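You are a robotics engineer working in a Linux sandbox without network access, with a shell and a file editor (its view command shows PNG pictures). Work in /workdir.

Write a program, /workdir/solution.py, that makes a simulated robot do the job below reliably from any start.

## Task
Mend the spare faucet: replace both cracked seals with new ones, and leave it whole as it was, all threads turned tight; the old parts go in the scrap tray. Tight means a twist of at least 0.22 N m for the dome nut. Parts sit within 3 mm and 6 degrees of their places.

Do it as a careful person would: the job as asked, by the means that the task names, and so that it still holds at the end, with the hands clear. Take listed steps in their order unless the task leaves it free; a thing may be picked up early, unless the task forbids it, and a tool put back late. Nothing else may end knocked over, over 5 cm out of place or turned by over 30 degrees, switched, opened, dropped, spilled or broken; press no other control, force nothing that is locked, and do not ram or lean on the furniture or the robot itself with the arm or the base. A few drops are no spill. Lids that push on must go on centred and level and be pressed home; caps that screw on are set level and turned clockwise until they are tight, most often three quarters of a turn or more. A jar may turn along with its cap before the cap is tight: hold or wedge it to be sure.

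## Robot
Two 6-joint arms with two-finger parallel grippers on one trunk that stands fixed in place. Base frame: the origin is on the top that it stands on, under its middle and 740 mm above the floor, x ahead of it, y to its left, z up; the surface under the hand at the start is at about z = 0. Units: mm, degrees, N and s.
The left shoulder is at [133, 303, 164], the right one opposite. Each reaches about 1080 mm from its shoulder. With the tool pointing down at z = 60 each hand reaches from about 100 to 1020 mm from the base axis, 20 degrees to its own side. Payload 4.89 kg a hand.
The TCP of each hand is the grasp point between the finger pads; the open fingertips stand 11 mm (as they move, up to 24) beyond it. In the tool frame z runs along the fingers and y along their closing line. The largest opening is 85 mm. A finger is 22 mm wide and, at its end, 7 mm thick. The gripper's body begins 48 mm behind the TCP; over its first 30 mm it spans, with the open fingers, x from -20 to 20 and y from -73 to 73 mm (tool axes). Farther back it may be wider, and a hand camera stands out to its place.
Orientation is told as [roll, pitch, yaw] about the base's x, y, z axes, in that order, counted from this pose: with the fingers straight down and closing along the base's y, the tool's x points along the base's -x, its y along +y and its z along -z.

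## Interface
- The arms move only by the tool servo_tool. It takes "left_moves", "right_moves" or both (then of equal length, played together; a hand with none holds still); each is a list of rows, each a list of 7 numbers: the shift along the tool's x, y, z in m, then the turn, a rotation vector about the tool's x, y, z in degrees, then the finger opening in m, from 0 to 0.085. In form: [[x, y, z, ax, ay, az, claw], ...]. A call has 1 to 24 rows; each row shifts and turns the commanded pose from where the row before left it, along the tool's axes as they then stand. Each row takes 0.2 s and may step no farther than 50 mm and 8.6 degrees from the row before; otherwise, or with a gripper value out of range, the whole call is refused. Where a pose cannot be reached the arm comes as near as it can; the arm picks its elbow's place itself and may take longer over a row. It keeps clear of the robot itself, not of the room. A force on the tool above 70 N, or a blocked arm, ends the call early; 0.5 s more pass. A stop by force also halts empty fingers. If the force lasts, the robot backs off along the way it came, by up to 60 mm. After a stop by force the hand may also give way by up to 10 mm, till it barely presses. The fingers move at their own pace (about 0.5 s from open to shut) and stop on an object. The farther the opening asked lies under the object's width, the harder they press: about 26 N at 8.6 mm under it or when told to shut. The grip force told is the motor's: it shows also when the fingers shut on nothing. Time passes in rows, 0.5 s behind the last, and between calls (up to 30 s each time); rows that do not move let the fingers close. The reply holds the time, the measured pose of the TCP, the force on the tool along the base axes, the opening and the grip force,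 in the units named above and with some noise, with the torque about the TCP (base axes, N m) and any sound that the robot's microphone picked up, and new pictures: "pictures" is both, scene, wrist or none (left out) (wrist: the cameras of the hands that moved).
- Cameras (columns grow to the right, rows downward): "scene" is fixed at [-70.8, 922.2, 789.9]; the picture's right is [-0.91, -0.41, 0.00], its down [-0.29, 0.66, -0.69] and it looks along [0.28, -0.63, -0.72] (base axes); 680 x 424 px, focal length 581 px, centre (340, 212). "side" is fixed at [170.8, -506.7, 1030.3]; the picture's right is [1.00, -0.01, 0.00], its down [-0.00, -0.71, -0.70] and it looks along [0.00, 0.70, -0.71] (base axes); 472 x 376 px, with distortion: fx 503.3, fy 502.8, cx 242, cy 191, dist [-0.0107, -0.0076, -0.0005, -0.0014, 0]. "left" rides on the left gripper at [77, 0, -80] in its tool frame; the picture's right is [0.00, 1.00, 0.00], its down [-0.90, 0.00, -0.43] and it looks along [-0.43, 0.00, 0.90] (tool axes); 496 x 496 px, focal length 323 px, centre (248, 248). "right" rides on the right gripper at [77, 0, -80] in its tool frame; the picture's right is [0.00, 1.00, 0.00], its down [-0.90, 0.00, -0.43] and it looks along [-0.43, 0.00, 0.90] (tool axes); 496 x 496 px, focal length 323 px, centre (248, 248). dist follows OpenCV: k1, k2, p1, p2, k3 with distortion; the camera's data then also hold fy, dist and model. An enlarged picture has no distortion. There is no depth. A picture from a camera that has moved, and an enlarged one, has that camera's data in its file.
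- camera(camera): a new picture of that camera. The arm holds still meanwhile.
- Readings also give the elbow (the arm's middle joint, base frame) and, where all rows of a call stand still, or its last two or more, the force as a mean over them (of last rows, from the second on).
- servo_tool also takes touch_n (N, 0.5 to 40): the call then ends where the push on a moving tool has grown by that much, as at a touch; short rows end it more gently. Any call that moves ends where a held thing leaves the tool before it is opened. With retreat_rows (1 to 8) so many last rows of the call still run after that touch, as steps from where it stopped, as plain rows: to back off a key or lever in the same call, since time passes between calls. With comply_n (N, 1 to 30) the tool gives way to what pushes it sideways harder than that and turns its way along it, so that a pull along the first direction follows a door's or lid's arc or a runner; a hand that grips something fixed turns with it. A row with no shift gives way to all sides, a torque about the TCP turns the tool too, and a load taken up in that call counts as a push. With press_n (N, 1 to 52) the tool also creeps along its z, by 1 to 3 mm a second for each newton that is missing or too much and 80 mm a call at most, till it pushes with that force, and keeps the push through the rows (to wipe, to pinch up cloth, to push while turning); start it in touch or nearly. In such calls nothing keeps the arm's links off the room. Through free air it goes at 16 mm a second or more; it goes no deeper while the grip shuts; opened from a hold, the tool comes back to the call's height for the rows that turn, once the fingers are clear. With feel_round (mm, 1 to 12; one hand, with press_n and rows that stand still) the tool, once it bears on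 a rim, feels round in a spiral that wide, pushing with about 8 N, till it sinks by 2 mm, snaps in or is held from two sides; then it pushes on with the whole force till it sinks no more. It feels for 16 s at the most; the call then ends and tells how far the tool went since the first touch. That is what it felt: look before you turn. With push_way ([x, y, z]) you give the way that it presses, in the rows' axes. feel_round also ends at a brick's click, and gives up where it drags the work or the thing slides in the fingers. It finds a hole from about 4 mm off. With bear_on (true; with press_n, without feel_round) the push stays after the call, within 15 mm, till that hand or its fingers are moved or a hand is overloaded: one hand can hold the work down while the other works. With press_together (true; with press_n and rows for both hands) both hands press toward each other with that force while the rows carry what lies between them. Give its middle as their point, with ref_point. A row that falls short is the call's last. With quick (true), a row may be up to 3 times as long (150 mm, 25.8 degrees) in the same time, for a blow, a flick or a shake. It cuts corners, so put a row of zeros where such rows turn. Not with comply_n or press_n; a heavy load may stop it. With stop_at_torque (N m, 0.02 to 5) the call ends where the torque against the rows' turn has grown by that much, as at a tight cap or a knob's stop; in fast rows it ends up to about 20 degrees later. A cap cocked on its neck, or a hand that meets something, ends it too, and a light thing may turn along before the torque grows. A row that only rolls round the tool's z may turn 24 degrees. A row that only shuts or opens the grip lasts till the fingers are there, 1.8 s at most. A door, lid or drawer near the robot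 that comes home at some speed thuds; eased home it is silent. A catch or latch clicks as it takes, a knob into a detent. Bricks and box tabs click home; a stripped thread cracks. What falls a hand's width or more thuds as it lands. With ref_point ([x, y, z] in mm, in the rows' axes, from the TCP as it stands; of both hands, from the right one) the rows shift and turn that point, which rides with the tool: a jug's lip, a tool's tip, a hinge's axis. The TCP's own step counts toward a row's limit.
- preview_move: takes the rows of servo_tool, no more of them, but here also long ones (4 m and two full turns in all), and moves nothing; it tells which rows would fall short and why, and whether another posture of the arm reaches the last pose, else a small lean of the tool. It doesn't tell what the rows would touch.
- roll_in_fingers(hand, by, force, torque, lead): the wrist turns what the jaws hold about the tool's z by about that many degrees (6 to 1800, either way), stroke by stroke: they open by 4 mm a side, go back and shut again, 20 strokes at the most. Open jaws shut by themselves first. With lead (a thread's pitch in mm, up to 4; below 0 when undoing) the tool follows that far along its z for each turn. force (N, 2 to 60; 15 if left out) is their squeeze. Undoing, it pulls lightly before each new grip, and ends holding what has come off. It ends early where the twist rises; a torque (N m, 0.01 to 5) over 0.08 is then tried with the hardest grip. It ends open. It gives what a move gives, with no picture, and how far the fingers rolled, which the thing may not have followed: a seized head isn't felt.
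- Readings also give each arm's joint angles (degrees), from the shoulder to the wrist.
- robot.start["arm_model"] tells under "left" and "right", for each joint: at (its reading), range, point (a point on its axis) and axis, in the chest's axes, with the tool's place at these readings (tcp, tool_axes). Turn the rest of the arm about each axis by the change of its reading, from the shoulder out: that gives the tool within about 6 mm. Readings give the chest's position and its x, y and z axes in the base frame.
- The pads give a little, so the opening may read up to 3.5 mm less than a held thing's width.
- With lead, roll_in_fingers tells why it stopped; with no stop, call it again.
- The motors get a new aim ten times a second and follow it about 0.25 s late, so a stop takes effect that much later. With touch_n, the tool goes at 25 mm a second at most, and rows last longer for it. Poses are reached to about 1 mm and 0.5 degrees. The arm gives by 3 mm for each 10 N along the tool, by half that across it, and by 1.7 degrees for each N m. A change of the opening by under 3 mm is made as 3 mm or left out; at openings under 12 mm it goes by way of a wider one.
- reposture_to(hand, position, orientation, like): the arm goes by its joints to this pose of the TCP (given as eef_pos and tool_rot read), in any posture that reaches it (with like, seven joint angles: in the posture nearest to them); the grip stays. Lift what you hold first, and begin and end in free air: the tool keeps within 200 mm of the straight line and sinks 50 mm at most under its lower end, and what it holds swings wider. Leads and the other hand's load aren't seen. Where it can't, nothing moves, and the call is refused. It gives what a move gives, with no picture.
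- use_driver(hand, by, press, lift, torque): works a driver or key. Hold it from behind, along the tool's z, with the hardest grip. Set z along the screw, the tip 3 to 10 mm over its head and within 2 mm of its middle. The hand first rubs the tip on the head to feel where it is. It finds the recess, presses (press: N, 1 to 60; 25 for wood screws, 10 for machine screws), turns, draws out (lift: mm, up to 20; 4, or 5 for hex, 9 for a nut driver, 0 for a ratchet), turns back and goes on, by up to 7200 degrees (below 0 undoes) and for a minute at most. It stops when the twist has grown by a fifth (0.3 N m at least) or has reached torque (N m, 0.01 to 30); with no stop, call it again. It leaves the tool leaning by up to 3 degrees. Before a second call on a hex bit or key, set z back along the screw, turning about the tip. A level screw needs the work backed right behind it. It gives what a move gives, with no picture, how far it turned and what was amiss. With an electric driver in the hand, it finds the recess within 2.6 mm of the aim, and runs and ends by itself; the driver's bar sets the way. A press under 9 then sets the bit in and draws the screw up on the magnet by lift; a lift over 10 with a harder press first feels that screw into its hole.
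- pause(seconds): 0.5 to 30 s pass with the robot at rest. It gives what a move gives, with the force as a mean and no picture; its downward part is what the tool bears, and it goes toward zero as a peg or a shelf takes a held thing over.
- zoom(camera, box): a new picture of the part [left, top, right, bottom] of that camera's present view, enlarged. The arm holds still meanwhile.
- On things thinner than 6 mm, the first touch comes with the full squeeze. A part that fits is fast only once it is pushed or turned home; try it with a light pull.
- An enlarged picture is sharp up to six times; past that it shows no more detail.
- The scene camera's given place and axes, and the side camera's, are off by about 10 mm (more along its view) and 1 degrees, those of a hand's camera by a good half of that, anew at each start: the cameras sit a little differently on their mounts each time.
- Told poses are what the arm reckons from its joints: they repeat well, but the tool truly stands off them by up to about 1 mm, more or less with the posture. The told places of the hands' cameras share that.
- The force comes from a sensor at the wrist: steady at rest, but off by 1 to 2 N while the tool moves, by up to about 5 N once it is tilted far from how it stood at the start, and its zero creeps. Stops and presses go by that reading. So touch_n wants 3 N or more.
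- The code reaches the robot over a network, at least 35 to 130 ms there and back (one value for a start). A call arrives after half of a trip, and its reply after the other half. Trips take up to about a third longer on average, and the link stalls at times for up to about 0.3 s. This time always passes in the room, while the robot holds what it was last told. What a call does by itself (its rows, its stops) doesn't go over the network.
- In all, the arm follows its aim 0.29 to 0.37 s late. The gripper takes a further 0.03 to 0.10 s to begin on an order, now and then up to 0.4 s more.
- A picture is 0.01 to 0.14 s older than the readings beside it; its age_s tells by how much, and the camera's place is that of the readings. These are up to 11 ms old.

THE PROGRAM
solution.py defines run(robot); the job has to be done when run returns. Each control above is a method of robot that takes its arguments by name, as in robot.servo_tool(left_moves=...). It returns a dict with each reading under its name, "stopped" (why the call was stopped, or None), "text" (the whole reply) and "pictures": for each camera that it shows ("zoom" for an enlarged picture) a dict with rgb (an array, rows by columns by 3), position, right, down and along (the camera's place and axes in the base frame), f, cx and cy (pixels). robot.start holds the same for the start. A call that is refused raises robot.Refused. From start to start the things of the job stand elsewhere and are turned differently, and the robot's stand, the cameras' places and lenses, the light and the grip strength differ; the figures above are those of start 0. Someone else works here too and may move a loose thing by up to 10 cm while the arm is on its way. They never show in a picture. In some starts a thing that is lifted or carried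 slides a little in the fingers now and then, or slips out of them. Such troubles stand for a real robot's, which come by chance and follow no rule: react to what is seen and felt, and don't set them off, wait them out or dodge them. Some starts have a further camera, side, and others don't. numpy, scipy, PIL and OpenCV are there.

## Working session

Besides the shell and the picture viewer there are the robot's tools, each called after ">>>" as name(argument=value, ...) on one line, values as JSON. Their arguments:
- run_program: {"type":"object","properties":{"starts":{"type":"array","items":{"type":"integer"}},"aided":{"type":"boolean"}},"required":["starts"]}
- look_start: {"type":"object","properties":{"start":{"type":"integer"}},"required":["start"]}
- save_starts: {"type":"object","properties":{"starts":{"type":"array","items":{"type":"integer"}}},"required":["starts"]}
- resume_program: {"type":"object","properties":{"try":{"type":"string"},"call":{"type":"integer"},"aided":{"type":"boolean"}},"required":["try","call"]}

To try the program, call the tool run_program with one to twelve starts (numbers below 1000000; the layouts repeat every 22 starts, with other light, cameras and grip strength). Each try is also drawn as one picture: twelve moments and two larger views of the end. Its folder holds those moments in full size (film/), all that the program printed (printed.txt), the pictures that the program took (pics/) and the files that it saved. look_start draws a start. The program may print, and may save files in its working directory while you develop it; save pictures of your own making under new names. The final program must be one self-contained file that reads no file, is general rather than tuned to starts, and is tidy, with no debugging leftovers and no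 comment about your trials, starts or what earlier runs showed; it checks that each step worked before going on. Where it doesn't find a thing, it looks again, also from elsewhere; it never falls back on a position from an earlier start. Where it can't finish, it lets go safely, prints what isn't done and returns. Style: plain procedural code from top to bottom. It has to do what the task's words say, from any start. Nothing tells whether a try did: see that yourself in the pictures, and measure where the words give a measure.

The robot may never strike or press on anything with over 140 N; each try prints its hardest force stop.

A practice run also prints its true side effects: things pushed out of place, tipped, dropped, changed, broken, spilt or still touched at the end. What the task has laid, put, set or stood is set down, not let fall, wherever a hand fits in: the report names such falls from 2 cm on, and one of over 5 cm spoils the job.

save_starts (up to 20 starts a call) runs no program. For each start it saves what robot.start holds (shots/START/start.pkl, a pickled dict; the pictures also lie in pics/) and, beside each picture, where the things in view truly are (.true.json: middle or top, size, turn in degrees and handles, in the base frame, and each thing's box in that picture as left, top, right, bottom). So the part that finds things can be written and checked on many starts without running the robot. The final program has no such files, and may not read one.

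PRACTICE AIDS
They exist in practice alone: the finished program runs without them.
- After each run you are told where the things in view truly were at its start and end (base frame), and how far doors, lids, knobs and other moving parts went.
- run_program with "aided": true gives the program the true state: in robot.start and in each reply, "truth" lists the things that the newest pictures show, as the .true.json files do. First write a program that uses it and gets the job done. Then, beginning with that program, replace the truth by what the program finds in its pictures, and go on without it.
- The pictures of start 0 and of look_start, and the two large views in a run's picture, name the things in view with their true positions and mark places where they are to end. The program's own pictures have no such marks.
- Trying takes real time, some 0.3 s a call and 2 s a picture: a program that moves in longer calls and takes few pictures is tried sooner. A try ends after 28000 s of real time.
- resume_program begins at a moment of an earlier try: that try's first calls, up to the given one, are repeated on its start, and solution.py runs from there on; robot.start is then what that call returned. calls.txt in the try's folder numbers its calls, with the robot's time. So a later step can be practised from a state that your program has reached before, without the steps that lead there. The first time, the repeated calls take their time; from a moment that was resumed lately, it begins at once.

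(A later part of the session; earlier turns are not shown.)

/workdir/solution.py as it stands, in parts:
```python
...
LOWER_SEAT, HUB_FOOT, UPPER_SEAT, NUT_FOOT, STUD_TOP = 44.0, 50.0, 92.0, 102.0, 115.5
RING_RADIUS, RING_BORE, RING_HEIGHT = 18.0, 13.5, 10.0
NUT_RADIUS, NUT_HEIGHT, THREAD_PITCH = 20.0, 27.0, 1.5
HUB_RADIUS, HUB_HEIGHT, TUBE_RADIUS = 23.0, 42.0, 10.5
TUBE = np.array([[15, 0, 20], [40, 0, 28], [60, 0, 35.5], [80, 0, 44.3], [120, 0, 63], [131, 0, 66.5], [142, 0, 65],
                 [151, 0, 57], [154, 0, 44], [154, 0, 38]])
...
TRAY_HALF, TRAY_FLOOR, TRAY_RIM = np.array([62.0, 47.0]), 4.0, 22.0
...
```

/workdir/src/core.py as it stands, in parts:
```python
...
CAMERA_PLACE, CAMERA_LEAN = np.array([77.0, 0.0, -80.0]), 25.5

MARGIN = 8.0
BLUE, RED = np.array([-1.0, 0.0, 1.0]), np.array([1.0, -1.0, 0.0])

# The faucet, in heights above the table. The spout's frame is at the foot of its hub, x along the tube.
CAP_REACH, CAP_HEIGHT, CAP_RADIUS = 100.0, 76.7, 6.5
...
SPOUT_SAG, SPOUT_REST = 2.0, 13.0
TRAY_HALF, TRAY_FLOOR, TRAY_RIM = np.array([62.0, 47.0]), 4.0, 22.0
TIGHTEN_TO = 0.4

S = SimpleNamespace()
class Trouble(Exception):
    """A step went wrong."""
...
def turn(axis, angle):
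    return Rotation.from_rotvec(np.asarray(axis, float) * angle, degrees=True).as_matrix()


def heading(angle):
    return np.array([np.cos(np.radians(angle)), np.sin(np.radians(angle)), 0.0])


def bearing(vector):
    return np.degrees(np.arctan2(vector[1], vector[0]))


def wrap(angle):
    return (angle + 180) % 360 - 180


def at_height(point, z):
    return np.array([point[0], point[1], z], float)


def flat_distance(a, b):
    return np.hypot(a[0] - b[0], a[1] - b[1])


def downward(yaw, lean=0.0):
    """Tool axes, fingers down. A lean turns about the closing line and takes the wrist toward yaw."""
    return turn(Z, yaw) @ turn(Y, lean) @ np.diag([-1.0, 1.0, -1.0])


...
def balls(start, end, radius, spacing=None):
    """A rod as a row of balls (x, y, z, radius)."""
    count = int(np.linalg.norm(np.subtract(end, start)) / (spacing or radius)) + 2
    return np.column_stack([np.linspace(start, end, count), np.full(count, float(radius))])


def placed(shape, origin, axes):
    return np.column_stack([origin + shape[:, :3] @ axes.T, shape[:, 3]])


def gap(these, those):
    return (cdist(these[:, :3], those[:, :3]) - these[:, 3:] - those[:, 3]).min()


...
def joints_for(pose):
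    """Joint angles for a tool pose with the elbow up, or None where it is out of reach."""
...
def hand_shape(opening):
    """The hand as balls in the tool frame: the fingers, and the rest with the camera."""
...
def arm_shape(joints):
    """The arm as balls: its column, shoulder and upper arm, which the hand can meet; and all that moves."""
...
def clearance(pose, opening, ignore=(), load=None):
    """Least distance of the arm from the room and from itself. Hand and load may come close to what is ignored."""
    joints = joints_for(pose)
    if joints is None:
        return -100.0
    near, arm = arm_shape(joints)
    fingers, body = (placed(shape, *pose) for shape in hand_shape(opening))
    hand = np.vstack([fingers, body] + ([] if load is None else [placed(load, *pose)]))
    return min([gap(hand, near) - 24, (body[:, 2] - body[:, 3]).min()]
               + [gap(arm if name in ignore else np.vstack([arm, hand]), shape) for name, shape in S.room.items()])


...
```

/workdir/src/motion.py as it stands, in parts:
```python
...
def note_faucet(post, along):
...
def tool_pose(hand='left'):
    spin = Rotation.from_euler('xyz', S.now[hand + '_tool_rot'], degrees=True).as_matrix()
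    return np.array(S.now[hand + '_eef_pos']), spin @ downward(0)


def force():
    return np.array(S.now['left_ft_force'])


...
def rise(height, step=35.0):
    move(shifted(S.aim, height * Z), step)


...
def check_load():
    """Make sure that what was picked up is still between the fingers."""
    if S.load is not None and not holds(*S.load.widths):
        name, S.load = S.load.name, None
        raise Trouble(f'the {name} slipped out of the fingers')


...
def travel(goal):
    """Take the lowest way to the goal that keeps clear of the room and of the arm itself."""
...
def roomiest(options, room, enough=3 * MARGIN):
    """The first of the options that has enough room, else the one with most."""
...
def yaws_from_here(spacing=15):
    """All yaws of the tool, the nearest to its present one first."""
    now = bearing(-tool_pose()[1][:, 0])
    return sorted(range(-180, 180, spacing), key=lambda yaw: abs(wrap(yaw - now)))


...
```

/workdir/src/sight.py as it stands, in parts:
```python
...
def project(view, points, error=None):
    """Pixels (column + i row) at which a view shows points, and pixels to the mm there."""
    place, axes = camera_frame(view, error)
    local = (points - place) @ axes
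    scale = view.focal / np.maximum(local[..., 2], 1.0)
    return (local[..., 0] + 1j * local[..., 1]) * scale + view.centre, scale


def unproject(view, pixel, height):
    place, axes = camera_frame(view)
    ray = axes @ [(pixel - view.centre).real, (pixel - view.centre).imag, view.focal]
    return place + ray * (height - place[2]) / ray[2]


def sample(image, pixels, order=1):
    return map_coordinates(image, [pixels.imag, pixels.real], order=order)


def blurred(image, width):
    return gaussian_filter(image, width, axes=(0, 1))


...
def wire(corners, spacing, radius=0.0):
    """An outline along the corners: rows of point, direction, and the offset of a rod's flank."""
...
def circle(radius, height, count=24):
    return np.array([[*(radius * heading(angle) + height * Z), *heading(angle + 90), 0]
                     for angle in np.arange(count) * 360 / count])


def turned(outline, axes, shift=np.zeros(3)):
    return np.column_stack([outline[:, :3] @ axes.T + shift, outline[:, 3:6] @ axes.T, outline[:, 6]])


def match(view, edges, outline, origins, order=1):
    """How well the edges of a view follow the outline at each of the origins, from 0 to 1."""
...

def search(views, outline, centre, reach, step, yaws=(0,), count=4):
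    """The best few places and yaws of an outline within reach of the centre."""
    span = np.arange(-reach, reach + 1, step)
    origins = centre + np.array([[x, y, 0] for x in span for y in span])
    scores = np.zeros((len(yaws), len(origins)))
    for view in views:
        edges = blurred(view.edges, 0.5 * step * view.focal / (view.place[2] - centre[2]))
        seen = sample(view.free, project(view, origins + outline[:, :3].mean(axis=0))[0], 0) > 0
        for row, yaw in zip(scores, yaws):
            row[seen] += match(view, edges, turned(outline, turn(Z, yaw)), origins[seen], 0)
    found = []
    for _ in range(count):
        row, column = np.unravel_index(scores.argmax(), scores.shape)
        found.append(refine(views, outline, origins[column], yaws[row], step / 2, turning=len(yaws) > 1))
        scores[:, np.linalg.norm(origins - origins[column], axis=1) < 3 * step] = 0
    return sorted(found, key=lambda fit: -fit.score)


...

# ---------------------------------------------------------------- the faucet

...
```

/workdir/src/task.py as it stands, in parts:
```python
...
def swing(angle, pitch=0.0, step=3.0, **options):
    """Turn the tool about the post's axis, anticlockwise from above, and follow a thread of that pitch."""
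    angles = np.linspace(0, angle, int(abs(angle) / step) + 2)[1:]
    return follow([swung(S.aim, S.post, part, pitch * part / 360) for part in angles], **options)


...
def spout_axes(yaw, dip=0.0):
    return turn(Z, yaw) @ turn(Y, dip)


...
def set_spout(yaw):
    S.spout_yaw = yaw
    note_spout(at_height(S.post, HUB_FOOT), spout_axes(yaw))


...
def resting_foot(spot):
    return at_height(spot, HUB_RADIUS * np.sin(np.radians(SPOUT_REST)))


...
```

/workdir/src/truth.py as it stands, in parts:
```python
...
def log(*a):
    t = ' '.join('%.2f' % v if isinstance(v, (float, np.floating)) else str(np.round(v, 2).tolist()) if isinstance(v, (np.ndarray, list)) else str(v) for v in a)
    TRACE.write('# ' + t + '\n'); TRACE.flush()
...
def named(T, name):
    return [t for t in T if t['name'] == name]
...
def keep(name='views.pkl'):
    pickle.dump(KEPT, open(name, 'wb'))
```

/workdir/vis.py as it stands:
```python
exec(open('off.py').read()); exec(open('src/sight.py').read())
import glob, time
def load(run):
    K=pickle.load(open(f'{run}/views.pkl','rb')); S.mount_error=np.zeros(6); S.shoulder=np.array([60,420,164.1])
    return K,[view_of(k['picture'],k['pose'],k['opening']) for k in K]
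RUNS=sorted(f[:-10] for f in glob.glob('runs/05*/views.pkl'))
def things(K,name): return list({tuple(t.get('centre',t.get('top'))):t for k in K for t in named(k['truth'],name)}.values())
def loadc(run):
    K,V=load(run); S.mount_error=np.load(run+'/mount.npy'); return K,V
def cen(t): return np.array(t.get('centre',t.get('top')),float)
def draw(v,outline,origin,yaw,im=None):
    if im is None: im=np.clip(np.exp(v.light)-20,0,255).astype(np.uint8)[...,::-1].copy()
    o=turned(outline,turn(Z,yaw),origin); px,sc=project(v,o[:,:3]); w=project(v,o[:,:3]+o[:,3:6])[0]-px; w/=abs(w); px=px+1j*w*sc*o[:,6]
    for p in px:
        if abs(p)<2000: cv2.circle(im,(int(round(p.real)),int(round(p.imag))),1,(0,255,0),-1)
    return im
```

View /workdir/pics/m1.png

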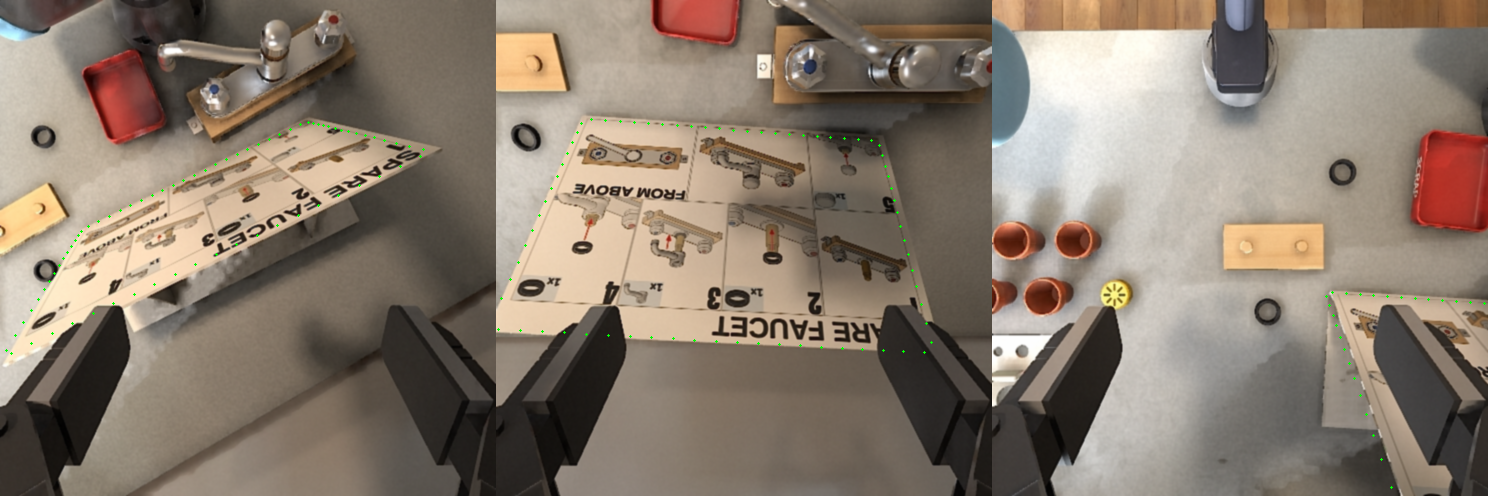

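```bash
cd /workdir && python - <<'E'
p='src/sight.py'; s=open(p).read()
old=s[s.index("def search("):s.index("# ---------------------------------------------------------------- the faucet")]
new='''def softened(view, near, step):
    """The edges of a view, spread so that a search in these steps near a point does not miss them."""
    return blurred(view.edges, max(0.8, 0.45 * step * view.focal / np.linalg.norm(view.place - near)))


def search(views, outline, centre, reach, step, yaws=(0,), count=4):
    """The best few places and yaws of an outline within reach of the centre."""
    span = np.arange(-reach, reach + 1, step)
    origins = centre + np.array([[x, y, 0] for x in span for y in span])
    scores = np.zeros((len(yaws), len(origins)))
    for view in views:
        edges = softened(view, centre, step)
        seen = sample(view.free, project(view, origins + outline[:, :3].mean(axis=0))[0], 0) > 0
        for row, yaw in zip(scores, yaws):
            row[seen] += match(view, edges, turned(outline, turn(Z, yaw)), origins[seen], 0)
    fits = []
    for _ in range(count):
        row, column = np.unravel_index(scores.argmax(), scores.shape)
        fits.append(refine(views, outline, origins[column], yaws[row], step, turning=len(yaws) > 1))
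        scores[:, np.linalg.norm(origins - origins[column], axis=1) < 2.5 * step] = 0
    return sorted(fits, key=lambda fit: -fit.score)


def refine(views, outline, origin, yaw, step=4.0, turning=True):
    """Shift and turn an outline, in ever finer steps, to where it fits best."""
    lever = np.degrees(turning / np.linalg.norm(outline[:, :2], axis=1).mean())

    def scores(x):
        return [match(view, edges, turned(outline, turn(Z, yaw + lever * x[2])), origin + x * [1, 1, 0])
                for view, edges in zip(views, fields)]
    best = np.zeros(3)
    for size in np.geomspace(step, 1.5, 2 + int(step / 8)):
        fields = [softened(view, origin, size) for view in views]
        best = minimize(lambda x: -sum(scores(x)), best, method='Nelder-Mead',
                        options=dict(initial_simplex=best + size * (np.eye(4, 3) - 0.25), xatol=size / 10, fatol=1)).x
    return SimpleNamespace(origin=origin + best * [1, 1, 0], yaw=yaw + lever * best[2], score=np.mean(scores(best)),
                           scores=np.array(scores(best)))


LEAFLET = np.array([[-210, -96, 5], [210, -96, 5], [210, 48, 267], [-210, 48, 267]])
LEAFLET_OUTLINE = wire(LEAFLET[[0, 1, 2, 3, 0]], 30)
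RING_OUTLINE = np.vstack([circle(RING_RADIUS, RING_HEIGHT, 16), circle(RING_BORE, RING_HEIGHT, 16)])
NUT_OUTLINE = circle(NUT_RADIUS, 16)
TUBE_OUTLINE = wire(TUBE[1:8], 8, TUBE_RADIUS)
SPOUT_OUTLINE = np.vstack([TUBE_OUTLINE, circle(HUB_RADIUS, HUB_HEIGHT, 16), circle(13, HUB_HEIGHT, 16)])
TRAY_OUTLINE = np.vstack([wire([[x * 50, y * TRAY_HALF[1], TRAY_RIM] for x in (-1, 1)], 12) for y in (-1, 1)]
                         + [wire([[x * TRAY_HALF[0], y * 35, TRAY_RIM] for y in (-1, 1)], 12) for x in (-1, 1)])


'''
s=s.replace(old,new); open(p,'w').write(s)
E
cat > t4.py <<'E'
exec(open('vis.py').read())
np.set_printoptions(precision=2)
for run in RUNS:
    K,V=loadc(run); lf=max(things(K,'leaflet'),key=lambda t:t['centre'][1]); t=time.time()
    F=search(V[:7],LEAFLET_OUTLINE,np.array([450,380,0.]),300,20,range(-140,-39,5),5)
    print(run[9:],'leaf',(F[0].origin-cen(lf))[:2].round(),round(F[0].yaw-lf['yaw']),[(round(float(f.score*7),2),int(flat_distance(f.origin,cen(lf)))) for f in F[:3]],round(time.time()-t),end=' ')
    post=at_height(cen(things(K[:7],'dome nut')[0]),HUB_FOOT); ys=np.arange(-180,180,1.)
    sc=np.sum([[match(v,e,turned(TUBE_OUTLINE,turn(Z,y)),post) for y in ys] for v,e in ((v,softened(v,post,2)) for v in V[:7])],0)
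    print('spout',ys[sc.argmax()],sc.max().round(2),sc[abs(ys+114)>12].max().round(2),end=' ')
    tr=things(K[:7],'fix scrap')[0]; t=time.time()
    F=search(V[:7],TRAY_OUTLINE,np.array([250,300,0.]),250,8,range(0,180,10),5)
    print('tray',(F[0].origin-cen(tr))[:2].round(),round((F[0].yaw-tr['yaw']+90)%180-90),[(round(float(f.score*7),2),int(flat_distance(f.origin,cen(tr)))) for f in F[:2]],round(time.time()-t))
E
python t4.py
```

```text
start19 leaf [-0.  0.] 0 [(2.17, 0), (1.13, 58), (0.65, 169)] 3 spout -115.0 2.25 1.13 tray [2. 1.] 1 [(3.36, 2), (2.24, 98)] 2
start3 leaf [ 1. -1.] 0 [(2.03, 1), (0.75, 71), (0.66, 208)] 2 spout -113.0 3.14 0.8 tray [2. 1.] -1 [(3.74, 1), (3.74, 1)] 2
start30 leaf [1. 2.] 0 [(1.82, 2), (0.76, 297), (0.75, 232)] 3 spout -114.0 3.63 1.11 tray [3. 3.] 1 [(3.85, 4), (2.41, 260)] 2
start34 leaf [-204.  249.] -6 [(0.98, 321), (0.97, 246), (0.92, 231)] 2 spout -115.0 3.5 1.0 tray [-1.  1.] 0 [(4.54, 1), (4.54, 1)] 3
start43 leaf [ 1. -0.] 0 [(2.03, 0), (1.33, 108), (0.66, 239)] 2 spout -114.0 3.29 1.11 tray [-0.  2.] 1 [(4.22, 1), (4.22, 1)] 2
start24 leaf [-0.  0.] 0 [(1.55, 0), (0.68, 295), (0.65, 254)] 2 spout -114.0 3.07 0.93 tray [1. 1.] 0 [(3.37, 1), (3.37, 1)] 2
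start25 leaf [0. 0.] 0 [(1.93, 0), (0.72, 125), (0.66, 196)] 2 spout -114.0 3.42 1.0 tray [1. 1.] -1 [(4.32, 1), (4.32, 1)] 2
start28 leaf [-1. -1.] 0 [(1.8, 1), (0.68, 168), (0.63, 197)] 2 spout -114.0 1.88 0.83 tray [-1. -1.] -1 [(4.13, 1), (4.13, 1)] 2
start33 leaf [-1. -2.] 0 [(1.45, 1), (0.88, 263), (0.72, 268)] 2 spout -114.0 3.04 1.17 tray [-0. -1.] 0 [(4.78, 0), (4.78, 0)] 2
start36 leaf [-1. -1.] 0 [(1.5, 1), (1.17, 245), (0.93, 193)] 2 spout -114.0 3.15 0.95 tray [-1.  0.] 0 [(4.27, 1), (4.27, 1)] 2
start39 leaf [ 0. -1.] 0 [(1.48, 0), (0.61, 330), (0.6, 250)] 2 spout -114.0 2.15 0.92 tray [ 0. -1.] 0 [(4.11, 0), (4.11, 0)] 2
```

```bash
cd /workdir && cat > t4.py <<'E'
exec(open('vis.py').read())
np.set_printoptions(precision=2)
for run in RUNS:
    K,V=loadc(run); lf=max(things(K,'leaflet'),key=lambda t:t['centre'][1]); t=time.time()
    T=refine(V[:7],LEAFLET_OUTLINE,at_height(cen(lf),0),lf['yaw'])
    F=search(V[:7],LEAFLET_OUTLINE,np.array([450,380,0.]),300,12,range(-135,-44,3),12)
    G=[f for f in F if flat_distance(f.origin,cen(lf))>20]
    print(run[9:],T.scores,int(flat_distance(F[0].origin,cen(lf))),len(F)-len(G),G[0].scores,round(time.time()-t))
    if '34' in run: cv2.imwrite('pics/m1.png',np.hstack([draw(V[k],LEAFLET_OUTLINE,T.origin,T.yaw) for k in (2,3,4)]))
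E
python t4.py
```

```text
start19 [0.33 0.19 0.49 0.57 0.34 0.06 0.18] 0 2 [0.22 0.18 0.31 0.3  0.14 0.07 0.15] 4
start3 [0.3  0.23 0.39 0.42 0.3  0.18 0.21] 1 3 [0.1  0.11 0.22 0.27 0.14 0.09 0.13] 4
start30 [0.18 0.19 0.47 0.53 0.2  0.05 0.18] 2 1 [0.1  0.1  0.27 0.32 0.17 0.04 0.13] 4
start34 [ 0.06  0.09  0.42  0.64  0.22  0.13 -0.  ] 1 1 [0.11 0.11 0.19 0.2  0.22 0.07 0.12] 4
start43 [0.27 0.23 0.44 0.47 0.15 0.23 0.25] 0 2 [0.08 0.1  0.27 0.32 0.25 0.1  0.21] 4
start24 [0.06 0.12 0.36 0.63 0.21 0.14 0.04] 0 1 [0.07 0.15 0.17 0.12 0.13 0.04 0.05] 4
start25 [0.28 0.23 0.31 0.39 0.29 0.23 0.2 ] 0 2 [0.08 0.08 0.14 0.21 0.19 0.08 0.11] 4
start28 [0.3  0.15 0.38 0.51 0.27 0.04 0.15] 1 1 [0.16 0.06 0.18 0.27 0.24 0.03 0.14] 4
start33 [ 0.09  0.12  0.33  0.62  0.2   0.1  -0.  ] 1 1 [0.07 0.07 0.23 0.17 0.13 0.14 0.13] 5
start36 [0.05 0.17 0.39 0.54 0.17 0.09 0.09] 1 1 [0.21 0.12 0.21 0.31 0.24 0.03 0.04] 3
start39 [0.12 0.15 0.35 0.5  0.19 0.1  0.07] 0 2 [0.   0.08 0.23 0.34 0.2  0.01 0.03] 4
```

View /workdir/pics/m1.png

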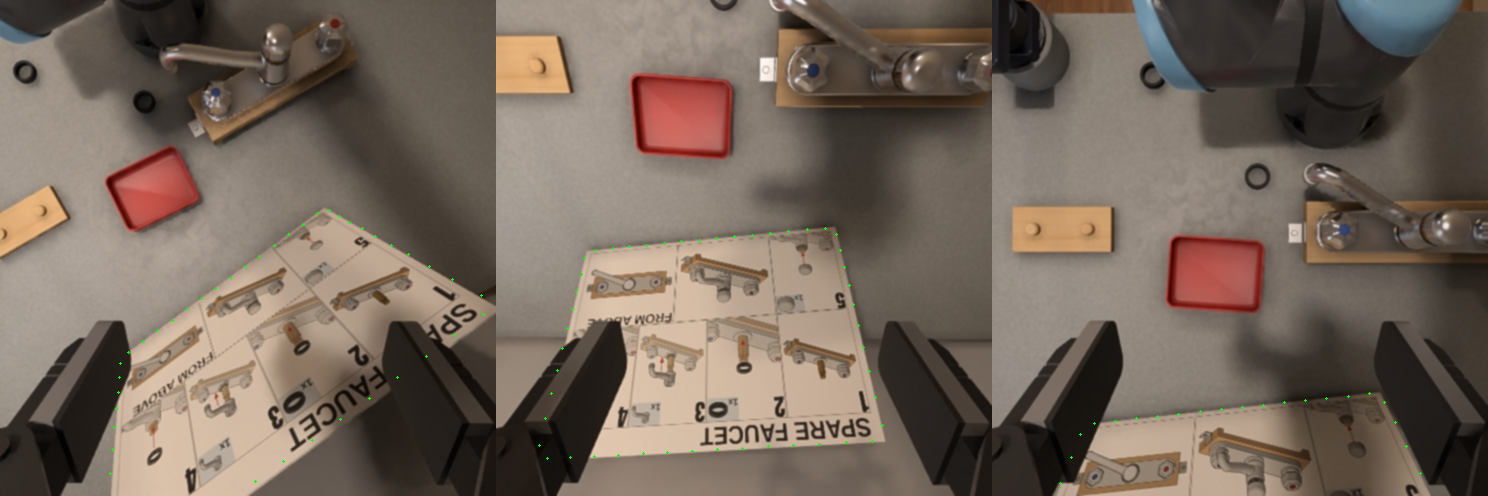

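```bash
cd /workdir && cat >> src/sight.py <<'E'


def ring_shade(view, origin):
    """Log colour of a ring's top against what lies round it."""
    band, ground = (sample_colour(view, origin + circle(radius, height)[:, :3])
                    for radius, height in (((RING_RADIUS + RING_BORE) / 2, RING_HEIGHT), (RING_RADIUS + 12, 0)))
    return band - ground


def sample_colour(view, points):
    pixels = project(view, points)[0]
    return np.median([sample(view.light[..., channel], pixels) for channel in range(3)], axis=1)
E
cat > t4.py <<'E'
exec(open('vis.py').read())
np.set_printoptions(precision=2)
import collections
R=collections.defaultdict(list)
for run in RUNS:
    K,V=loadc(run); t=time.time()
    for k,v in enumerate(V):
        if 7<=k<11 or (k>=7 and '050' in run): continue
        c=unproject(v,v.centre,0); close=v.place[2]<330
        T={n:[cen(t) for t in named(K[k]['truth'],n) if cen(t)[2]<40] for n in ('seal','cracked seal')}
        F=search([v],RING_OUTLINE,c,int(v.place[2]*0.7),4,count=6); hit=[]
        for f in F:
            kind=[n for n in T for p in T[n] if flat_distance(p,f.origin)<8]; sh=ring_shade(v,f.origin)
            R[(kind[0] if kind else 'false',close)].append([f.score,sh.mean(),sh[0]-sh[2],sh[1]-sh[0],min([flat_distance(p,f.origin) for n in T for p in T[n]],default=0)])
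        for n in T:
            for p in T[n]:
                if sample(v.free,project(v,p+circle(20,0)[:,:3])[0]).min()>0.9 and not any(flat_distance(p,f.origin)<8 for f in F): print('miss',run[9:],k,n,p,end='; ')
print(time.time()-t)
for k,a in R.items():
    a=np.array(a); print(k,len(a)); print(np.percentile(a,[0,5,50,95,100],axis=0).T if k[0]!='false' else a[np.argsort(-a[:,0])[:6]])
    if k[0]=='false': print(a[np.argsort(a[:,1])[:4]])
E
python t4.py
```

```text
miss start34 2 seal [ 31. 171.   5.]; miss start24 12 seal [360. 386.   5.]; 3.890530824661255
('seal', np.False_) 148
[[ 0.48  0.67  0.81  0.9   0.91]
 [-1.5  -1.22 -0.98 -0.75 -0.67]
 [-0.06 -0.05 -0.    0.08  0.11]
 [-0.07 -0.04 -0.02  0.01  0.01]
 [ 0.28  0.54  2.37  5.09  6.49]]
('false', np.False_) 391
[[  0.76  -0.48   0.02  -0.01 470.58]
 [  0.76  -0.59   0.03  -0.01 633.88]
 [  0.75  -0.54   0.03  -0.01 390.79]
 [  0.75  -0.25  -0.     0.   333.64]
 [  0.74  -0.36   0.01  -0.01 265.88]
 [  0.73  -0.48   0.04  -0.01 386.08]]
[[  0.53  -1.11   0.11  -0.06 413.64]
 [  0.53  -1.11   0.11  -0.06 413.64]
 [  0.46  -1.06   0.88  -0.55 382.11]
 [  0.49  -1.05   0.83  -0.5  299.46]]
('false', np.True_) 160
[[  0.63  -0.76   0.02  -0.02  10.72]
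 [  0.62  -0.81   0.01  -0.01  10.4 ]
 [  0.53   0.05  -0.03   0.02 269.51]
 [  0.51  -0.09  -0.01   0.01 270.05]
 [  0.51   0.22  -0.01  -0.   609.01]
 [  0.51   0.22  -0.01  -0.   608.99]]
[[  0.62  -0.81   0.01  -0.01  10.4 ]
 [  0.29  -0.81   0.05  -0.01 187.21]
 [  0.27  -0.8    0.09  -0.04 459.35]
 [  0.27  -0.79   0.01   0.   435.71]]
('cracked seal', np.False_) 13
[[ 0.32  0.42  0.63  0.79  0.8 ]
 [-0.57 -0.55 -0.18  0.16  0.27]
 [-0.36 -0.26  0.45  0.49  0.49]
 [-0.25 -0.24 -0.22  0.44  0.55]
 [ 1.13  1.16  1.64  6.16  6.52]]
('cracked seal', np.True_) 19
[[ 0.64  0.64  0.7   0.8   0.8 ]
 [-0.38 -0.38 -0.1   0.44  0.45]
 [-0.48 -0.35  0.54  0.62  0.62]
 [-0.29 -0.29 -0.26  0.55  0.69]
 [ 0.47  0.76  1.27  2.83  2.83]]
('seal', np.True_) 1
[[ 0.69  0.69  0.69  0.69  0.69]
 [-1.55 -1.55 -1.55 -1.55 -1.55]
 [ 0.03  0.03  0.03  0.03  0.03]
 [-0.03 -0.03 -0.03 -0.03 -0.03]
 [ 5.6   5.6   5.6   5.6   5.6 ]]
```

```bash
cd /workdir && python - <<'E'
p='src/sight.py'; s=open(p).read()
s=s.replace("RING_OUTLINE = np.vstack([circle(RING_RADIUS, RING_HEIGHT, 16), circle(RING_BORE, RING_HEIGHT, 16)])","RING_OUTLINE = np.vstack([circle(radius, height, 16) for radius in (RING_RADIUS, RING_BORE) for height in (1, 9.5)])")
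open(p,'w').write(s)
E
python t4.py 2>&1 | grep -A1 'miss\|seal' | grep -v '^--'; cat > t5.py <<'E'
exec(open('vis.py').read())
np.set_printoptions(precision=2)
for run in RUNS[5:]:
    K,V=loadc(run); t=cen(named(K[12]['truth'],'dome nut')[0]); out=[]
    for o in (circle(20,16),circle(20,19),np.vstack([circle(20,18),circle(20,1)])):
        for ks in ([11],[12],[13],[12,13]):
            F=search([V[k] for k in ks],o,at_height(t,0)+[30,20,0],160 if ks==[11] else 60,4,count=8)
            tr=[f for f in F if flat_distance(f.origin,t)<8]; fa=[f for f in F if flat_distance(f.origin,t)>=8]
            out.append('%s/%.2f'%('%.2f(%.1f)'%(tr[0].score,flat_distance(tr[0].origin,t)) if tr else '---------',fa[0].score))
        out.append('|')
    print(run[14:],*out)
    if len(K)>19:
        tt=named(K[18]['truth'],'swivel spout')[0]; o=turned(SPOUT_OUTLINE,turn(Y,12.3),resting_foot([0,0]))
        for ks in ([17],[18],[19],[18,19]):
            t0=time.time(); F=search([V[k] for k in ks],o,at_height(cen(tt),0),130,6,range(0,360,6),count=4)
            print('   spout',ks,(F[0].origin-cen(tt))@turn(Z,tt['yaw']),round(wrap(F[0].yaw-tt['yaw']),1),[(round(float(f.score),2),int(flat_distance(f.origin,F[0].origin))) for f in F],round(time.time()-t0,1))
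E
python t5.py
```

```text
miss start34 2 seal [ 31. 171.   5.]; miss start24 12 seal [360. 386.   5.]; 4.4783244132995605
('seal', np.False_) 139
[[ 0.42  0.65  0.81  0.89  0.91]
('cracked seal', np.False_) 15
[[ 0.3   0.44  0.62  0.74  0.8 ]
('cracked seal', np.True_) 21
[[ 0.6   0.61  0.64  0.7   0.8 ]
('seal', np.True_) 4
[[ 0.37  0.41  0.6   0.62  0.62]
24 0.50(4.7)/0.27 0.58(3.6)/0.08 0.59(1.5)/0.10 0.47(2.8)/0.08 | 0.50(4.8)/0.27 0.58(3.8)/0.08 0.55(3.1)/0.11 0.43(3.1)/0.07 | 0.47(4.9)/0.22 0.54(3.6)/0.08 0.41(2.5)/0.09 0.45(3.7)/0.06 |
25 0.55(5.4)/0.26 0.67(5.2)/0.10 0.44(4.1)/0.45 0.51(5.7)/0.10 | 0.56(5.5)/0.26 0.66(5.3)/0.12 0.42(6.4)/0.43 0.52(5.8)/0.10 | 0.54(4.3)/0.24 0.67(4.6)/0.09 0.41(5.3)/0.11 0.54(5.0)/0.07 |
28 0.37(2.0)/0.27 0.57(2.7)/0.10 0.39(2.0)/0.30 0.47(2.3)/0.07 | 0.38(2.1)/0.27 0.57(2.6)/0.10 0.38(3.0)/0.29 0.47(2.8)/0.07 | 0.36(1.6)/0.25 0.52(2.3)/0.10 0.33(2.7)/0.06 0.42(2.5)/0.07 |
   spout [17] [-78.37  -1.97 -28.  ] 0.7 [(0.58, 0), (0.41, 106), (0.4, 193), (0.36, 94)] 0.8
   spout [18] [-77.59  -1.66 -28.  ] -0.1 [(0.5, 0), (0.33, 192), (0.33, 192), (0.31, 46)] 0.8
   spout [19] [-77.8   -1.72 -28.  ] 0.3 [(0.48, 0), (0.32, 194), (0.2, 86), (0.19, 72)] 1.0
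   spout [18, 19] [-77.75  -1.71 -28.  ] 0.1 [(0.49, 0), (0.49, 0), (0.31, 192), (0.26, 167)] 1.8
33 0.56(3.1)/0.26 0.55(0.7)/0.39 0.57(1.6)/0.30 0.55(1.0)/0.18 | 0.56(3.1)/0.26 0.52(1.2)/0.40 0.53(2.1)/0.26 0.51(1.7)/0.23 | 0.54(3.2)/0.26 0.50(0.4)/0.43 0.34(2.6)/0.24 0.41(2.7)/0.15 |
   spout [17] [-77.18  -3.15 -28.  ] 8.0 [(0.6, 0), (0.6, 0), (0.46, 87), (0.43, 195)] 0.8
   spout [18] [-76.27  -2.24 -28.  ] 7.5 [(0.5, 0), (0.5, 0), (0.41, 158), (0.36, 190)] 0.7
   spout [19] [-76.78  -2.51 -28.  ] 5.6 [(0.5, 0), (0.5, 0), (0.36, 189), (0.34, 194)] 0.7
   spout [18, 19] [-76.55  -2.57 -28.  ] 5.6 [(0.46, 0), (0.46, 0), (0.35, 190), (0.33, 159)] 1.3
36 0.40(4.8)/0.27 0.46(4.1)/0.14 0.70(0.6)/0.21 0.53(0.2)/0.11 | 0.40(4.4)/0.26 0.47(4.0)/0.13 0.65(1.9)/0.21 0.43(1.1)/0.12 | 0.40(5.8)/0.18 0.41(3.9)/0.11 0.43(1.1)/0.18 0.38(4.3)/0.09 |
39 0.42(1.5)/0.16 0.51(4.3)/0.14 0.45(1.3)/0.46 0.42(3.5)/0.08 | 0.42(2.4)/0.18 0.50(4.2)/0.14 0.43(2.7)/0.44 0.43(4.1)/0.07 | 0.39(4.6)/0.12 0.47(3.8)/0.14 0.35(4.1)/0.08 0.41(4.1)/0.08 |
   spout [17] [-77.52  -1.16 -28.  ] 6.3 [(0.53, 0), (0.53, 0), (0.43, 102), (0.36, 197)] 0.7
   spout [18] [-77.01  -0.94 -28.  ] 6.6 [(0.41, 0), (0.32, 22), (0.31, 159), (0.3, 192)] 0.9
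   spout [19] [-77.34  -0.19 -28.  ] -0.5 [(0.42, 0), (0.42, 0), (0.23, 192), (0.23, 197)] 0.7
   spout [18, 19] [-77.14  -1.1  -28.  ] 6.3 [(0.4, 0), (0.4, 0), (0.25, 192), (0.25, 192)] 1.4
```

```bash
cd /workdir && mkdir -p old && cp src/*.py old/ && cat > src/sight.py <<'E'


# ---------------------------------------------------------------- the hand camera

def camera_frame(view, error=None):
    """Place and axes of the hand camera at a view, set right by the error of its mount."""
    error = S.mount_error if error is None else error
    return view.place + view.axes @ error[:3], view.axes @ turn(error[3:], 1)


def project(view, points, error=None):
    """Pixels (column + i row) at which a view shows points, and pixels to the mm there."""
    place, axes = camera_frame(view, error)
    local = (points - place) @ axes
    scale = view.focal / np.maximum(local[..., 2], 1.0)
    return (local[..., 0] + 1j * local[..., 1]) * scale + view.centre, scale


def unproject(view, pixel, height):
    place, axes = camera_frame(view)
    ray = axes @ [(pixel - view.centre).real, (pixel - view.centre).imag, view.focal]
    return place + ray * (height - place[2]) / ray[2]


def sample(image, pixels, order=1):
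    return map_coordinates(image, [pixels.imag, pixels.real], order=order)


def blurred(image, width):
    return gaussian_filter(image, (width, width, 0)[:image.ndim])


def colour_at(view, points):
    pixels = project(view, points)[0]
    return np.median([sample(view.light[..., channel], pixels) for channel in range(3)], axis=1)


def view_of(picture, pose, opening):
    """A picture with its log colours, the part that the arm leaves free, and its edges (angles doubled)."""
    view = SimpleNamespace(place=np.array(picture['position']), focal=picture['f'],
                           axes=np.column_stack([picture['right'], picture['down'], picture['along']]),
                           centre=picture['cx'] + 1j * picture['cy'] - (0.5 + 0.5j),
                           light=blurred(np.log(picture['rgb'].astype(np.float32) + 20), 0.8))
    joints, (tips, body) = joints_for(pose), hand_shape(opening)
    own = np.vstack([placed(tips + [0, 0, 0, 4], *pose), placed(body[:4], *pose)]
                    + ([] if joints is None else [arm_shape(joints)[0]]))
    view.free = np.ones(view.light.shape[:2], np.float32)
    for pixel, scale, radius in zip(*project(view, own[:, :3]), own[:, 3]):
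        if scale < 10:
            cv2.circle(view.free, (int(pixel.real), int(pixel.imag)), int(radius * scale), 0, -1)
    slope = np.gradient(view.light, axis=1) + 1j * np.gradient(view.light, axis=0)
    view.contrast = (np.abs(slope) ** 2).sum(axis=2)
    view.edges = view.free * (slope ** 2).sum(axis=2) / (view.contrast + 20 * np.quantile(view.contrast, 0.3) + 1e-6)
    return view


def note_bare_table(view):
    """Mark the cells of the table that a view sees steeply from above as bare or not."""
    pixels = project(view, TABLE_CELLS)[0]
    rays = TABLE_CELLS - view.place
    seen = (sample(view.free, pixels, 0) > 0) & (np.hypot(rays[:, 0], rays[:, 1]) < 0.75 * view.place[2])
    S.bare[seen] = sample(maximum_filter(view.contrast, 3), pixels[seen], 0) < 0.008


def bare_table(body):
    under = (cdist(TABLE_CELLS[:, :2], body[:, :2]) < body[:, 3]).any(axis=1)
    return under.any() and S.bare[under].mean() > 0.97


def take_view():
    reply = S.robot.camera(camera='left')
    keep(reply)  # DEV
    view = view_of(reply['pictures']['left'], tool_pose(), S.now['left_gripper_width'])
    note_bare_table(view)
    return view


def look_at(target, distance, yaw=None, tilt=0, apart=(), swing=180):
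    """Take a view of the target, about at this yaw and tilt, away from some other views and within a swing."""
    def room(option):
        axes = downward(option[0], CAMERA_LEAN + option[1])
        camera = target - distance * axes @ turn(Y, -CAMERA_LEAN)[:, 2]
        pose = camera - axes @ CAMERA_PLACE, axes
        joints = joints_for(pose)
        if joints is None or -joints[0] > swing or any(
                np.linalg.norm(camera - view.place) < 0.3 * distance for view in apart):
            return -1
        poses[option] = pose
        hidden = gap(balls(target + 10 * Z, camera, 15), np.vstack([arm_shape(joints)[0], S.room['mast']])) < 0
        return -1 if hidden else clearance(pose, S.opening, load=S.load and S.load.shape)
    poses, yaw = {}, tool_yaw() if yaw is None else yaw
    options = sorted(product(range(-180, 180, 15), range(-45, 46, 15)),
                     key=lambda option: abs(wrap(option[0] - yaw)) / 8 + abs(option[1] - tilt))
    travel(poses[roomiest(options, room)])
    return take_view()


# ---------------------------------------------------------------- fitting outlines to edges

def wire(corners, spacing, radius=0.0):
    """An outline along the corners: rows of point, direction, and the offset of a rod's flank."""
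    rows = []
    for a, b in zip(np.array(corners, float), np.array(corners[1:], float)):
        count = max(1, round(np.linalg.norm(b - a) / spacing))
        rows += [[*(a + (b - a) * (k + 0.5) / count), *(b - a) / np.linalg.norm(b - a), flank]
                 for k in range(count) for flank in {radius, -radius}]
    return np.array(rows)


def circle(radius, height, count=16):
    return np.array([[*(radius * heading(angle) + height * Z), *heading(angle + 90), 0]
                     for angle in np.arange(count) * 360 / count])


def turned(outline, axes, shift=(0, 0, 0)):
    return np.column_stack([outline[:, :3] @ axes.T + shift, outline[:, 3:6] @ axes.T, outline[:, 6]])


def match(view, edges, outline, origins, order=1):
    """How well the edges of a view follow the outline at each of the origins, from 0 to 1."""
    points = origins[..., None, :] + outline[:, :3]
    pixels, scale = project(view, points)
    way = project(view, points + outline[:, 3:6])[0] - pixels
    way /= np.abs(way) + 1e-9
    return -(sample(edges, pixels + 1j * way * scale * outline[:, 6], order) * way.conj() ** 2).real.mean(axis=-1)


def softened(view, near, step):
    """The edges of a view, spread so that a search in these steps near a point does not miss them."""
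    return blurred(view.edges, max(0.8, 0.45 * step * view.focal / np.linalg.norm(view.place - near)))


def refine(views, outline, origin, yaw, step=4.0, turning=True):
    """Shift and turn an outline, in ever finer steps, to where it fits best."""
    def score(x):
        shape = turned(outline, turn(Z, yaw + lever * x[2]))
        return np.mean([match(view, edges, shape, origin + x * [1, 1, 0]) for view, edges in zip(views, fields)])
    lever, best = np.degrees(turning / np.linalg.norm(outline[:, :2], axis=1).mean()), np.zeros(3)
    for size in np.geomspace(step, 1.5, 2 + int(step / 8)):
        fields = [softened(view, origin, size) for view in views]
        best = minimize(lambda x: -score(x), best, method='Nelder-Mead',
                        options=dict(initial_simplex=best + size * (np.eye(4, 3) - 0.25), xatol=size / 10, fatol=1)).x
    return SimpleNamespace(origin=origin + best * [1, 1, 0], yaw=yaw + lever * best[2], score=score(best))


def search(views, outline, centre, reach, step, yaws=(0,), count=6):
    """The best few places and yaws of an outline within reach of the centre, the best first."""
    span = np.arange(-reach, reach + 1, step)
    origins = np.array([[centre[0] + x, centre[1] + y, 0.0] for x, y in product(span, span)])
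    scores = np.zeros((len(yaws), len(origins)))
    for view in views:
        edges = softened(view, centre, step)
        seen = sample(view.free, project(view, origins + outline[:, 2].mean() * Z)[0], 0) > 0
        for row, yaw in zip(scores, yaws):
            row[seen] += match(view, edges, turned(outline, turn(Z, yaw)), origins[seen], 0)
    fits = []
    while len(fits) < count and scores.max() > 0:
        row, column = np.unravel_index(scores.argmax(), scores.shape)
        fits.append(refine(views, outline, origins[column], yaws[row], step, turning=len(yaws) > 1))
        scores[:, np.linalg.norm(origins - origins[column], axis=1) < max(20, 2.5 * step)] = 0
    return sorted(fits, key=lambda fit: -fit.score)


# ---------------------------------------------------------------- finding the loose things

def ring_outline():
    return np.vstack([circle(radius, height) for radius in (RING_RADIUS, RING_BORE) for height in (1, RING_HEIGHT)])


def tray_outline():
    sides = [[[x * (TRAY_HALF[0] - 12), y * TRAY_HALF[1], TRAY_RIM] for x in (-1, 1)] for y in (-1, 1)]
    ends = [[[x * TRAY_HALF[0], y * (TRAY_HALF[1] - 12), TRAY_RIM] for y in (-1, 1)] for x in (-1, 1)]
    return np.vstack([wire(side, 12) for side in sides + ends])


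def spout_outline():
    upright = np.vstack([wire(TUBE[1:8], 8, TUBE_RADIUS), circle(HUB_RADIUS, HUB_HEIGHT), circle(13, HUB_HEIGHT)])
    return turned(upright, spout_axes(0, SPOUT_REST), resting_foot((0, 0)))


# For each kind of thing: its outline, the step of the search, the yaws tried and the least score.
LOOKS = {'new seal': (ring_outline, 4, (0,), 0.35), 'old seal': (ring_outline, 4, (0,), 0.3),
         'nut': (lambda: circle(NUT_RADIUS, 18, 24), 4, (0,), 0.27),
         'spout': (spout_outline, 6, range(0, 360, 6), 0.3), 'tray': (tray_outline, 8, range(0, 180, 10), 0.4)}


def has_colour_of(name, view, origin):
    if name == 'tray':
        inside = colour_at(view, origin + circle(35, TRAY_FLOOR)[:, :3])
        return (inside - np.median(view.light, axis=(0, 1))) @ RED > 0.4
    shade = (colour_at(view, origin + circle((RING_RADIUS + RING_BORE) / 2, RING_HEIGHT)[:, :3])
             - colour_at(view, origin + circle(RING_RADIUS + 12, 0)[:, :3]))
    black = shade[0] < -0.62 and shade @ BLUE > -0.25
    brown = not black and np.ptp(shade) > 0.25
    return {'new seal': black, 'old seal': brown, 'nut': not black and not brown, 'spout': True}[name]


def is_taken(name, origin):
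    """Whether something else that is known stands at this place."""
    others = [shape for other, shape in S.room.items() if other not in (name, 'tray')]
    others = np.vstack(others + [[[*S.shoulder, 66]]])
    return (np.hypot(*(others[:, :2] - origin[:2]).T) - others[:, 3]).min() < 2


def sightings(name, views, centre, reach):
    """The places within reach of the centre at which the views show such a thing, the likeliest first."""
    outline, step, yaws, least = LOOKS[name]
    fits = search(views, outline(), centre, reach, step, yaws, 3 + int(reach / 30))
    log('  sight', name, [(f.origin[:2].round().tolist(), round(float(f.yaw)), round(float(f.score), 2), bool(has_colour_of(name, views[0], f.origin)), bool(is_taken(name, f.origin))) for f in fits[:3]])  # DEV
    return [fit for fit in fits if fit.score > least and has_colour_of(name, views[0], fit.origin)
            and not is_taken(name, fit.origin)]


def look_round(guess):
    """Views of the table from ever new sides: first at the guess, then round it, then all over."""
    views = []
    around = [guess + 200 * heading(way) for way in range(0, 360, 60)]
    for index, target in enumerate([guess] * 3 + around + 2 * [at_height(place, 0) for place in SWEEP]):
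        try:
            views = views[-6:] + [look_at(target, 430 if index else 340, apart=views)]
        except Trouble:
            get_clear()
            continue
        yield views[-1]


def locate(name, guess, wanted=lambda fit: True):
    """Find a loose thing, and measure it in two close views."""
    tried = []
    for view in look_round(at_height(guess, 0)):
        for rough in sightings(name, [view], unproject(view, view.centre, 0), int(0.6 * view.place[2])):
            if not wanted(rough) or sum(flat_distance(rough.origin, place) < 15 for place in tried) > 1:
                continue
            tried.append(rough.origin)
            middle = rough.origin + turn(Z, rough.yaw) @ LOOKS[name][0]()[:, :3].mean(axis=0)
            try:
                close = [look_at(middle, 250)]
                close.append(look_at(middle, 250, rough.yaw + 90 if name == 'spout' else None, -15, close))
            except Trouble:
                get_clear()
                close = [view]
            for fit in sightings(name, close, rough.origin, 16)[:1]:
                fit.views = close
                log('located', name, fit.origin, fit.yaw, fit.score, true_place(name, fit.origin))  # DEV
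                return fit
    raise Trouble(f'the {name} is nowhere to be seen')


def still_there(name, fit):
    """Look again from where the hand is, to make sure that a thing has not been moved."""
    outline, _, yaws, least = LOOKS[name]
    view = take_view()
    again = refine([view], outline(), fit.origin, fit.yaw, turning=len(yaws) > 1)
    share = sample(view.free, project(view, fit.origin + outline()[:, :3] @ turn(Z, fit.yaw).T)[0]).mean()
    log('again', name, again.origin - fit.origin, again.score, share)  # DEV
    if again.score < 0.6 * least * share:
        raise Trouble(f'the {name} is no longer where it was')


# ---------------------------------------------------------------- the first look round

def cap_spots(view, colour):
    """Pixels of the spots of a cap's size that have more of a colour than all round them."""
    size = CAP_RADIUS * view.focal / np.linalg.norm(view.place - unproject(view, view.centre, CAP_HEIGHT))
    tint = (view.light @ colour).astype(np.float32)
    span = np.arange(-int(1.8 * size), int(1.8 * size) + 1)
    offsets = span + 1j * span[:, None]
    smooth = blurred(tint, 0.4 * size)
    excess = (smooth - cv2.dilate(smooth, (abs(abs(offsets) - 1.7 * size) < 0.7).astype(np.uint8))) * view.free
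    spots = []
    for row, column in np.argwhere((excess == maximum_filter(excess, len(span))) & (excess > 0.16)):
        pixels = column + 1j * row + offsets[abs(offsets) < 1.5 * size]
        inside = sample(tint, pixels) > smooth[row, column] - 0.6 * excess[row, column]
        if inside.any():
            spots.append(pixels[inside].mean())
    return spots


def spot_caps(views):
    """The blue and the red cap of the faucet's handles: the pair that most views show at the right distance."""
    pairs = np.array([[unproject(view, blue, CAP_HEIGHT), unproject(view, red, CAP_HEIGHT)] for view in views
                      for blue, red in product(cap_spots(view, BLUE), cap_spots(view, RED))]).reshape(-1, 2, 3)
    pairs = pairs[np.abs(np.linalg.norm(pairs[:, 1] - pairs[:, 0], axis=1) - 2 * CAP_REACH) < 12]
    alike = cdist(pairs.reshape(-1, 6), pairs.reshape(-1, 6)) < 45
    if len(pairs) == 0 or alike.sum(axis=1).max() < 2:
        raise Trouble('the faucet is nowhere to be seen')
    return pairs[alike[alike.sum(axis=1).argmax()]].mean(axis=0)


def measure_faucet(views):
    """Fit the places of the caps and the error of the camera's mount to all views; then find the spout's yaw."""
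    def misfit(x):
        caps = x[6:].reshape(2, 3)
        misses = np.array([project(view, caps[cap], x[:6])[0] - spot for view, cap, spot in sights])
        return np.concatenate([misses.real, misses.imag, x[:3] / 15, x[3:6] / 1.5, caps[:, 2] - CAP_HEIGHT,
                               [np.linalg.norm(caps[1] - caps[0]) - 2 * CAP_REACH]])
    spots = [(view, cap, spot) for view in views for cap in (0, 1) for spot in cap_spots(view, (BLUE, RED)[cap])]
    guess = np.append(S.mount_error, spot_caps(views))
    for gate in (22, 8, 3):
        expected = [project(view, guess[6:].reshape(2, 3)[cap], guess[:6]) for view, cap, _ in spots]
        sights = [spot for spot, (pixel, scale) in zip(spots, expected) if abs(spot[2] - pixel) < gate * scale]
        if len(sights) < 4:
            raise Trouble('the faucet is not seen well enough')
        guess = least_squares(misfit, guess, loss='soft_l1', f_scale=0.5).x
    S.mount_error, (blue, red) = guess[:6], guess[6:].reshape(2, 3)
    S.post = at_height((blue + red) / 2, 0)
    note_faucet(S.post, heading(bearing(red - blue)))
    foot, tube = at_height(S.post, HUB_FOOT), wire(TUBE[1:8], 8, TUBE_RADIUS)
    fields = [softened(view, foot, 2) for view in views]
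    scores = [sum(match(view, edges, turned(tube, turn(Z, yaw)), foot) for view, edges in zip(views, fields))
              for yaw in range(-180, 180)]
    log('faucet', len(sights), guess, np.argmax(scores) - 180, max(scores))  # DEV
    if max(scores) < 1:
        raise Trouble('the spout is not to be seen')
    set_spout(np.argmax(scores) - 180.0)


def measure_leaflet(views):
    """Find the leaflet that leans behind the work, to keep the arm off it."""
    outline, extra = wire(LEAFLET[[0, 1, 2, 3, 0]], 30), []
    for _ in range(3):
        fit = search(views + extra, outline, np.array([450.0, 380.0, 130.0]), 300, 12, range(-135, -44, 3), 12)[0]
        extra.append(look_at(fit.origin + 110 * Z, 480, 0, -15, extra, SAFE_SWING))
        again = refine(extra[-1:], outline, fit.origin, fit.yaw)
        log('leaflet', fit.origin, fit.yaw, fit.score, again.score)  # DEV
        if again.score > 0.38:
            break
    corners = fit.origin + LEAFLET @ turn(Z, fit.yaw).T
    S.room['leaflet'] = np.vstack([balls(foot, top, 14, 20) for foot, top in zip(np.linspace(corners[0], corners[1], 22),
                                                                                 np.linspace(corners[3], corners[2], 22))])


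def survey():
    """Look over the table from high up, with the shoulder kept off the work, and then closely at the faucet."""
    S.room['leaflet'] = balls([540, -600, 110], [540, 900, 110], 180)
    rise(max(0, 380 - S.aim[0][2]))
    for place in SWEEP:
        S.views.append(look_at(at_height(place, 50), 470, apart=S.views, swing=SAFE_SWING))
    measure_faucet(S.views)
    measure_leaflet(S.views)
    close = []
    for yaw, tilt, distance in ((0, 15, 300), (-90, 15, 240), (180, -15, 250), (120, -15, 300), (60, 0, 240)):
        close.append(look_at(S.post + 70 * Z, distance, yaw, tilt))
    measure_faucet(S.views + close)
    for name, count in (('tray', 1), ('new seal', 2)):
        fits = [fit for view in S.views for fit in sightings(name, [view], unproject(view, view.centre, 0), 300)]
        places = []
        for fit in sorted(fits, key=lambda fit: -fit.score):
            if all(flat_distance(fit.origin, place) > 30 for place in places):
                places.append(fit.origin)
        S.places[name] = (places + [S.post] * count)[:count]
    log('places', S.places)  # DEV
E
python - <<'E'
p='/workdir/src/core.py'; s=open(p).read()
s=s.replace("""MARGIN = 8.0
BLUE, RED = np.array([-1.0, 0.0, 1.0]), np.array([1.0, -1.0, 0.0])
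""","""MARGIN, SAFE_SWING = 8.0, 22.0

# Where the camera is pointed to see the table in the left arm's reach, and that table in cells.
SWEEP = ((260, 650), (260, 550), (480, 350), (480, 350), (280, 300), (250, 0), (100, 220))
TABLE_CELLS = np.array(list(product(range(0, 800, 5), range(-200, 1050, 5), [0])), float)
BLUE, RED = np.array([-1.0, 0.0, 1.0]), np.array([1.0, -1.0, 0.0])
""")
s=s.replace("TIGHTEN_TO = 0.4\n","LEAFLET = np.array([[-210, -96, 5], [210, -96, 5], [210, 48, 267], [-210, 48, 267]])\nTIGHTEN_TO = 0.4\n")
s=s.replace("""    return min([gap(hand, near) - 24, (body[:, 2] - body[:, 3]).min()]""","""    return min([gap(hand, near) - 24, (body[:, 2] - body[:, 3]).min(), (arm[:, 2] - arm[:, 3]).min()]""")
open(p,'w').write(s)
p='/workdir/src/motion.py'; s=open(p).read()
s=s.replace('''def force():''','''def tool_yaw():
    return bearing(tool_pose()[1][:, 1]) - 90


def force():''')
s=s.replace("""    now = bearing(-tool_pose()[1][:, 0])
    return sorted(range(-180, 180, spacing), key=lambda yaw: abs(wrap(yaw - now)))""","""    now = tool_yaw() + 50 * S.failures
    return sorted(range(-180, 180, spacing), key=lambda yaw: abs(wrap(yaw - now)))""")
s=s.replace('''"""All yaws of the tool, the nearest to its present one first."""''','''"""All yaws of the tool: first the nearest to its present one, and after a failure others."""''')
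s=s.replace("""        name, S.load = S.load.name, None
""","""        name, S.load = S.load.name, None
        S.places[name].append(at_height(tool_pose()[0], 0))
""")
open(p,'w').write(s)
E
```

```text
(no output)
```

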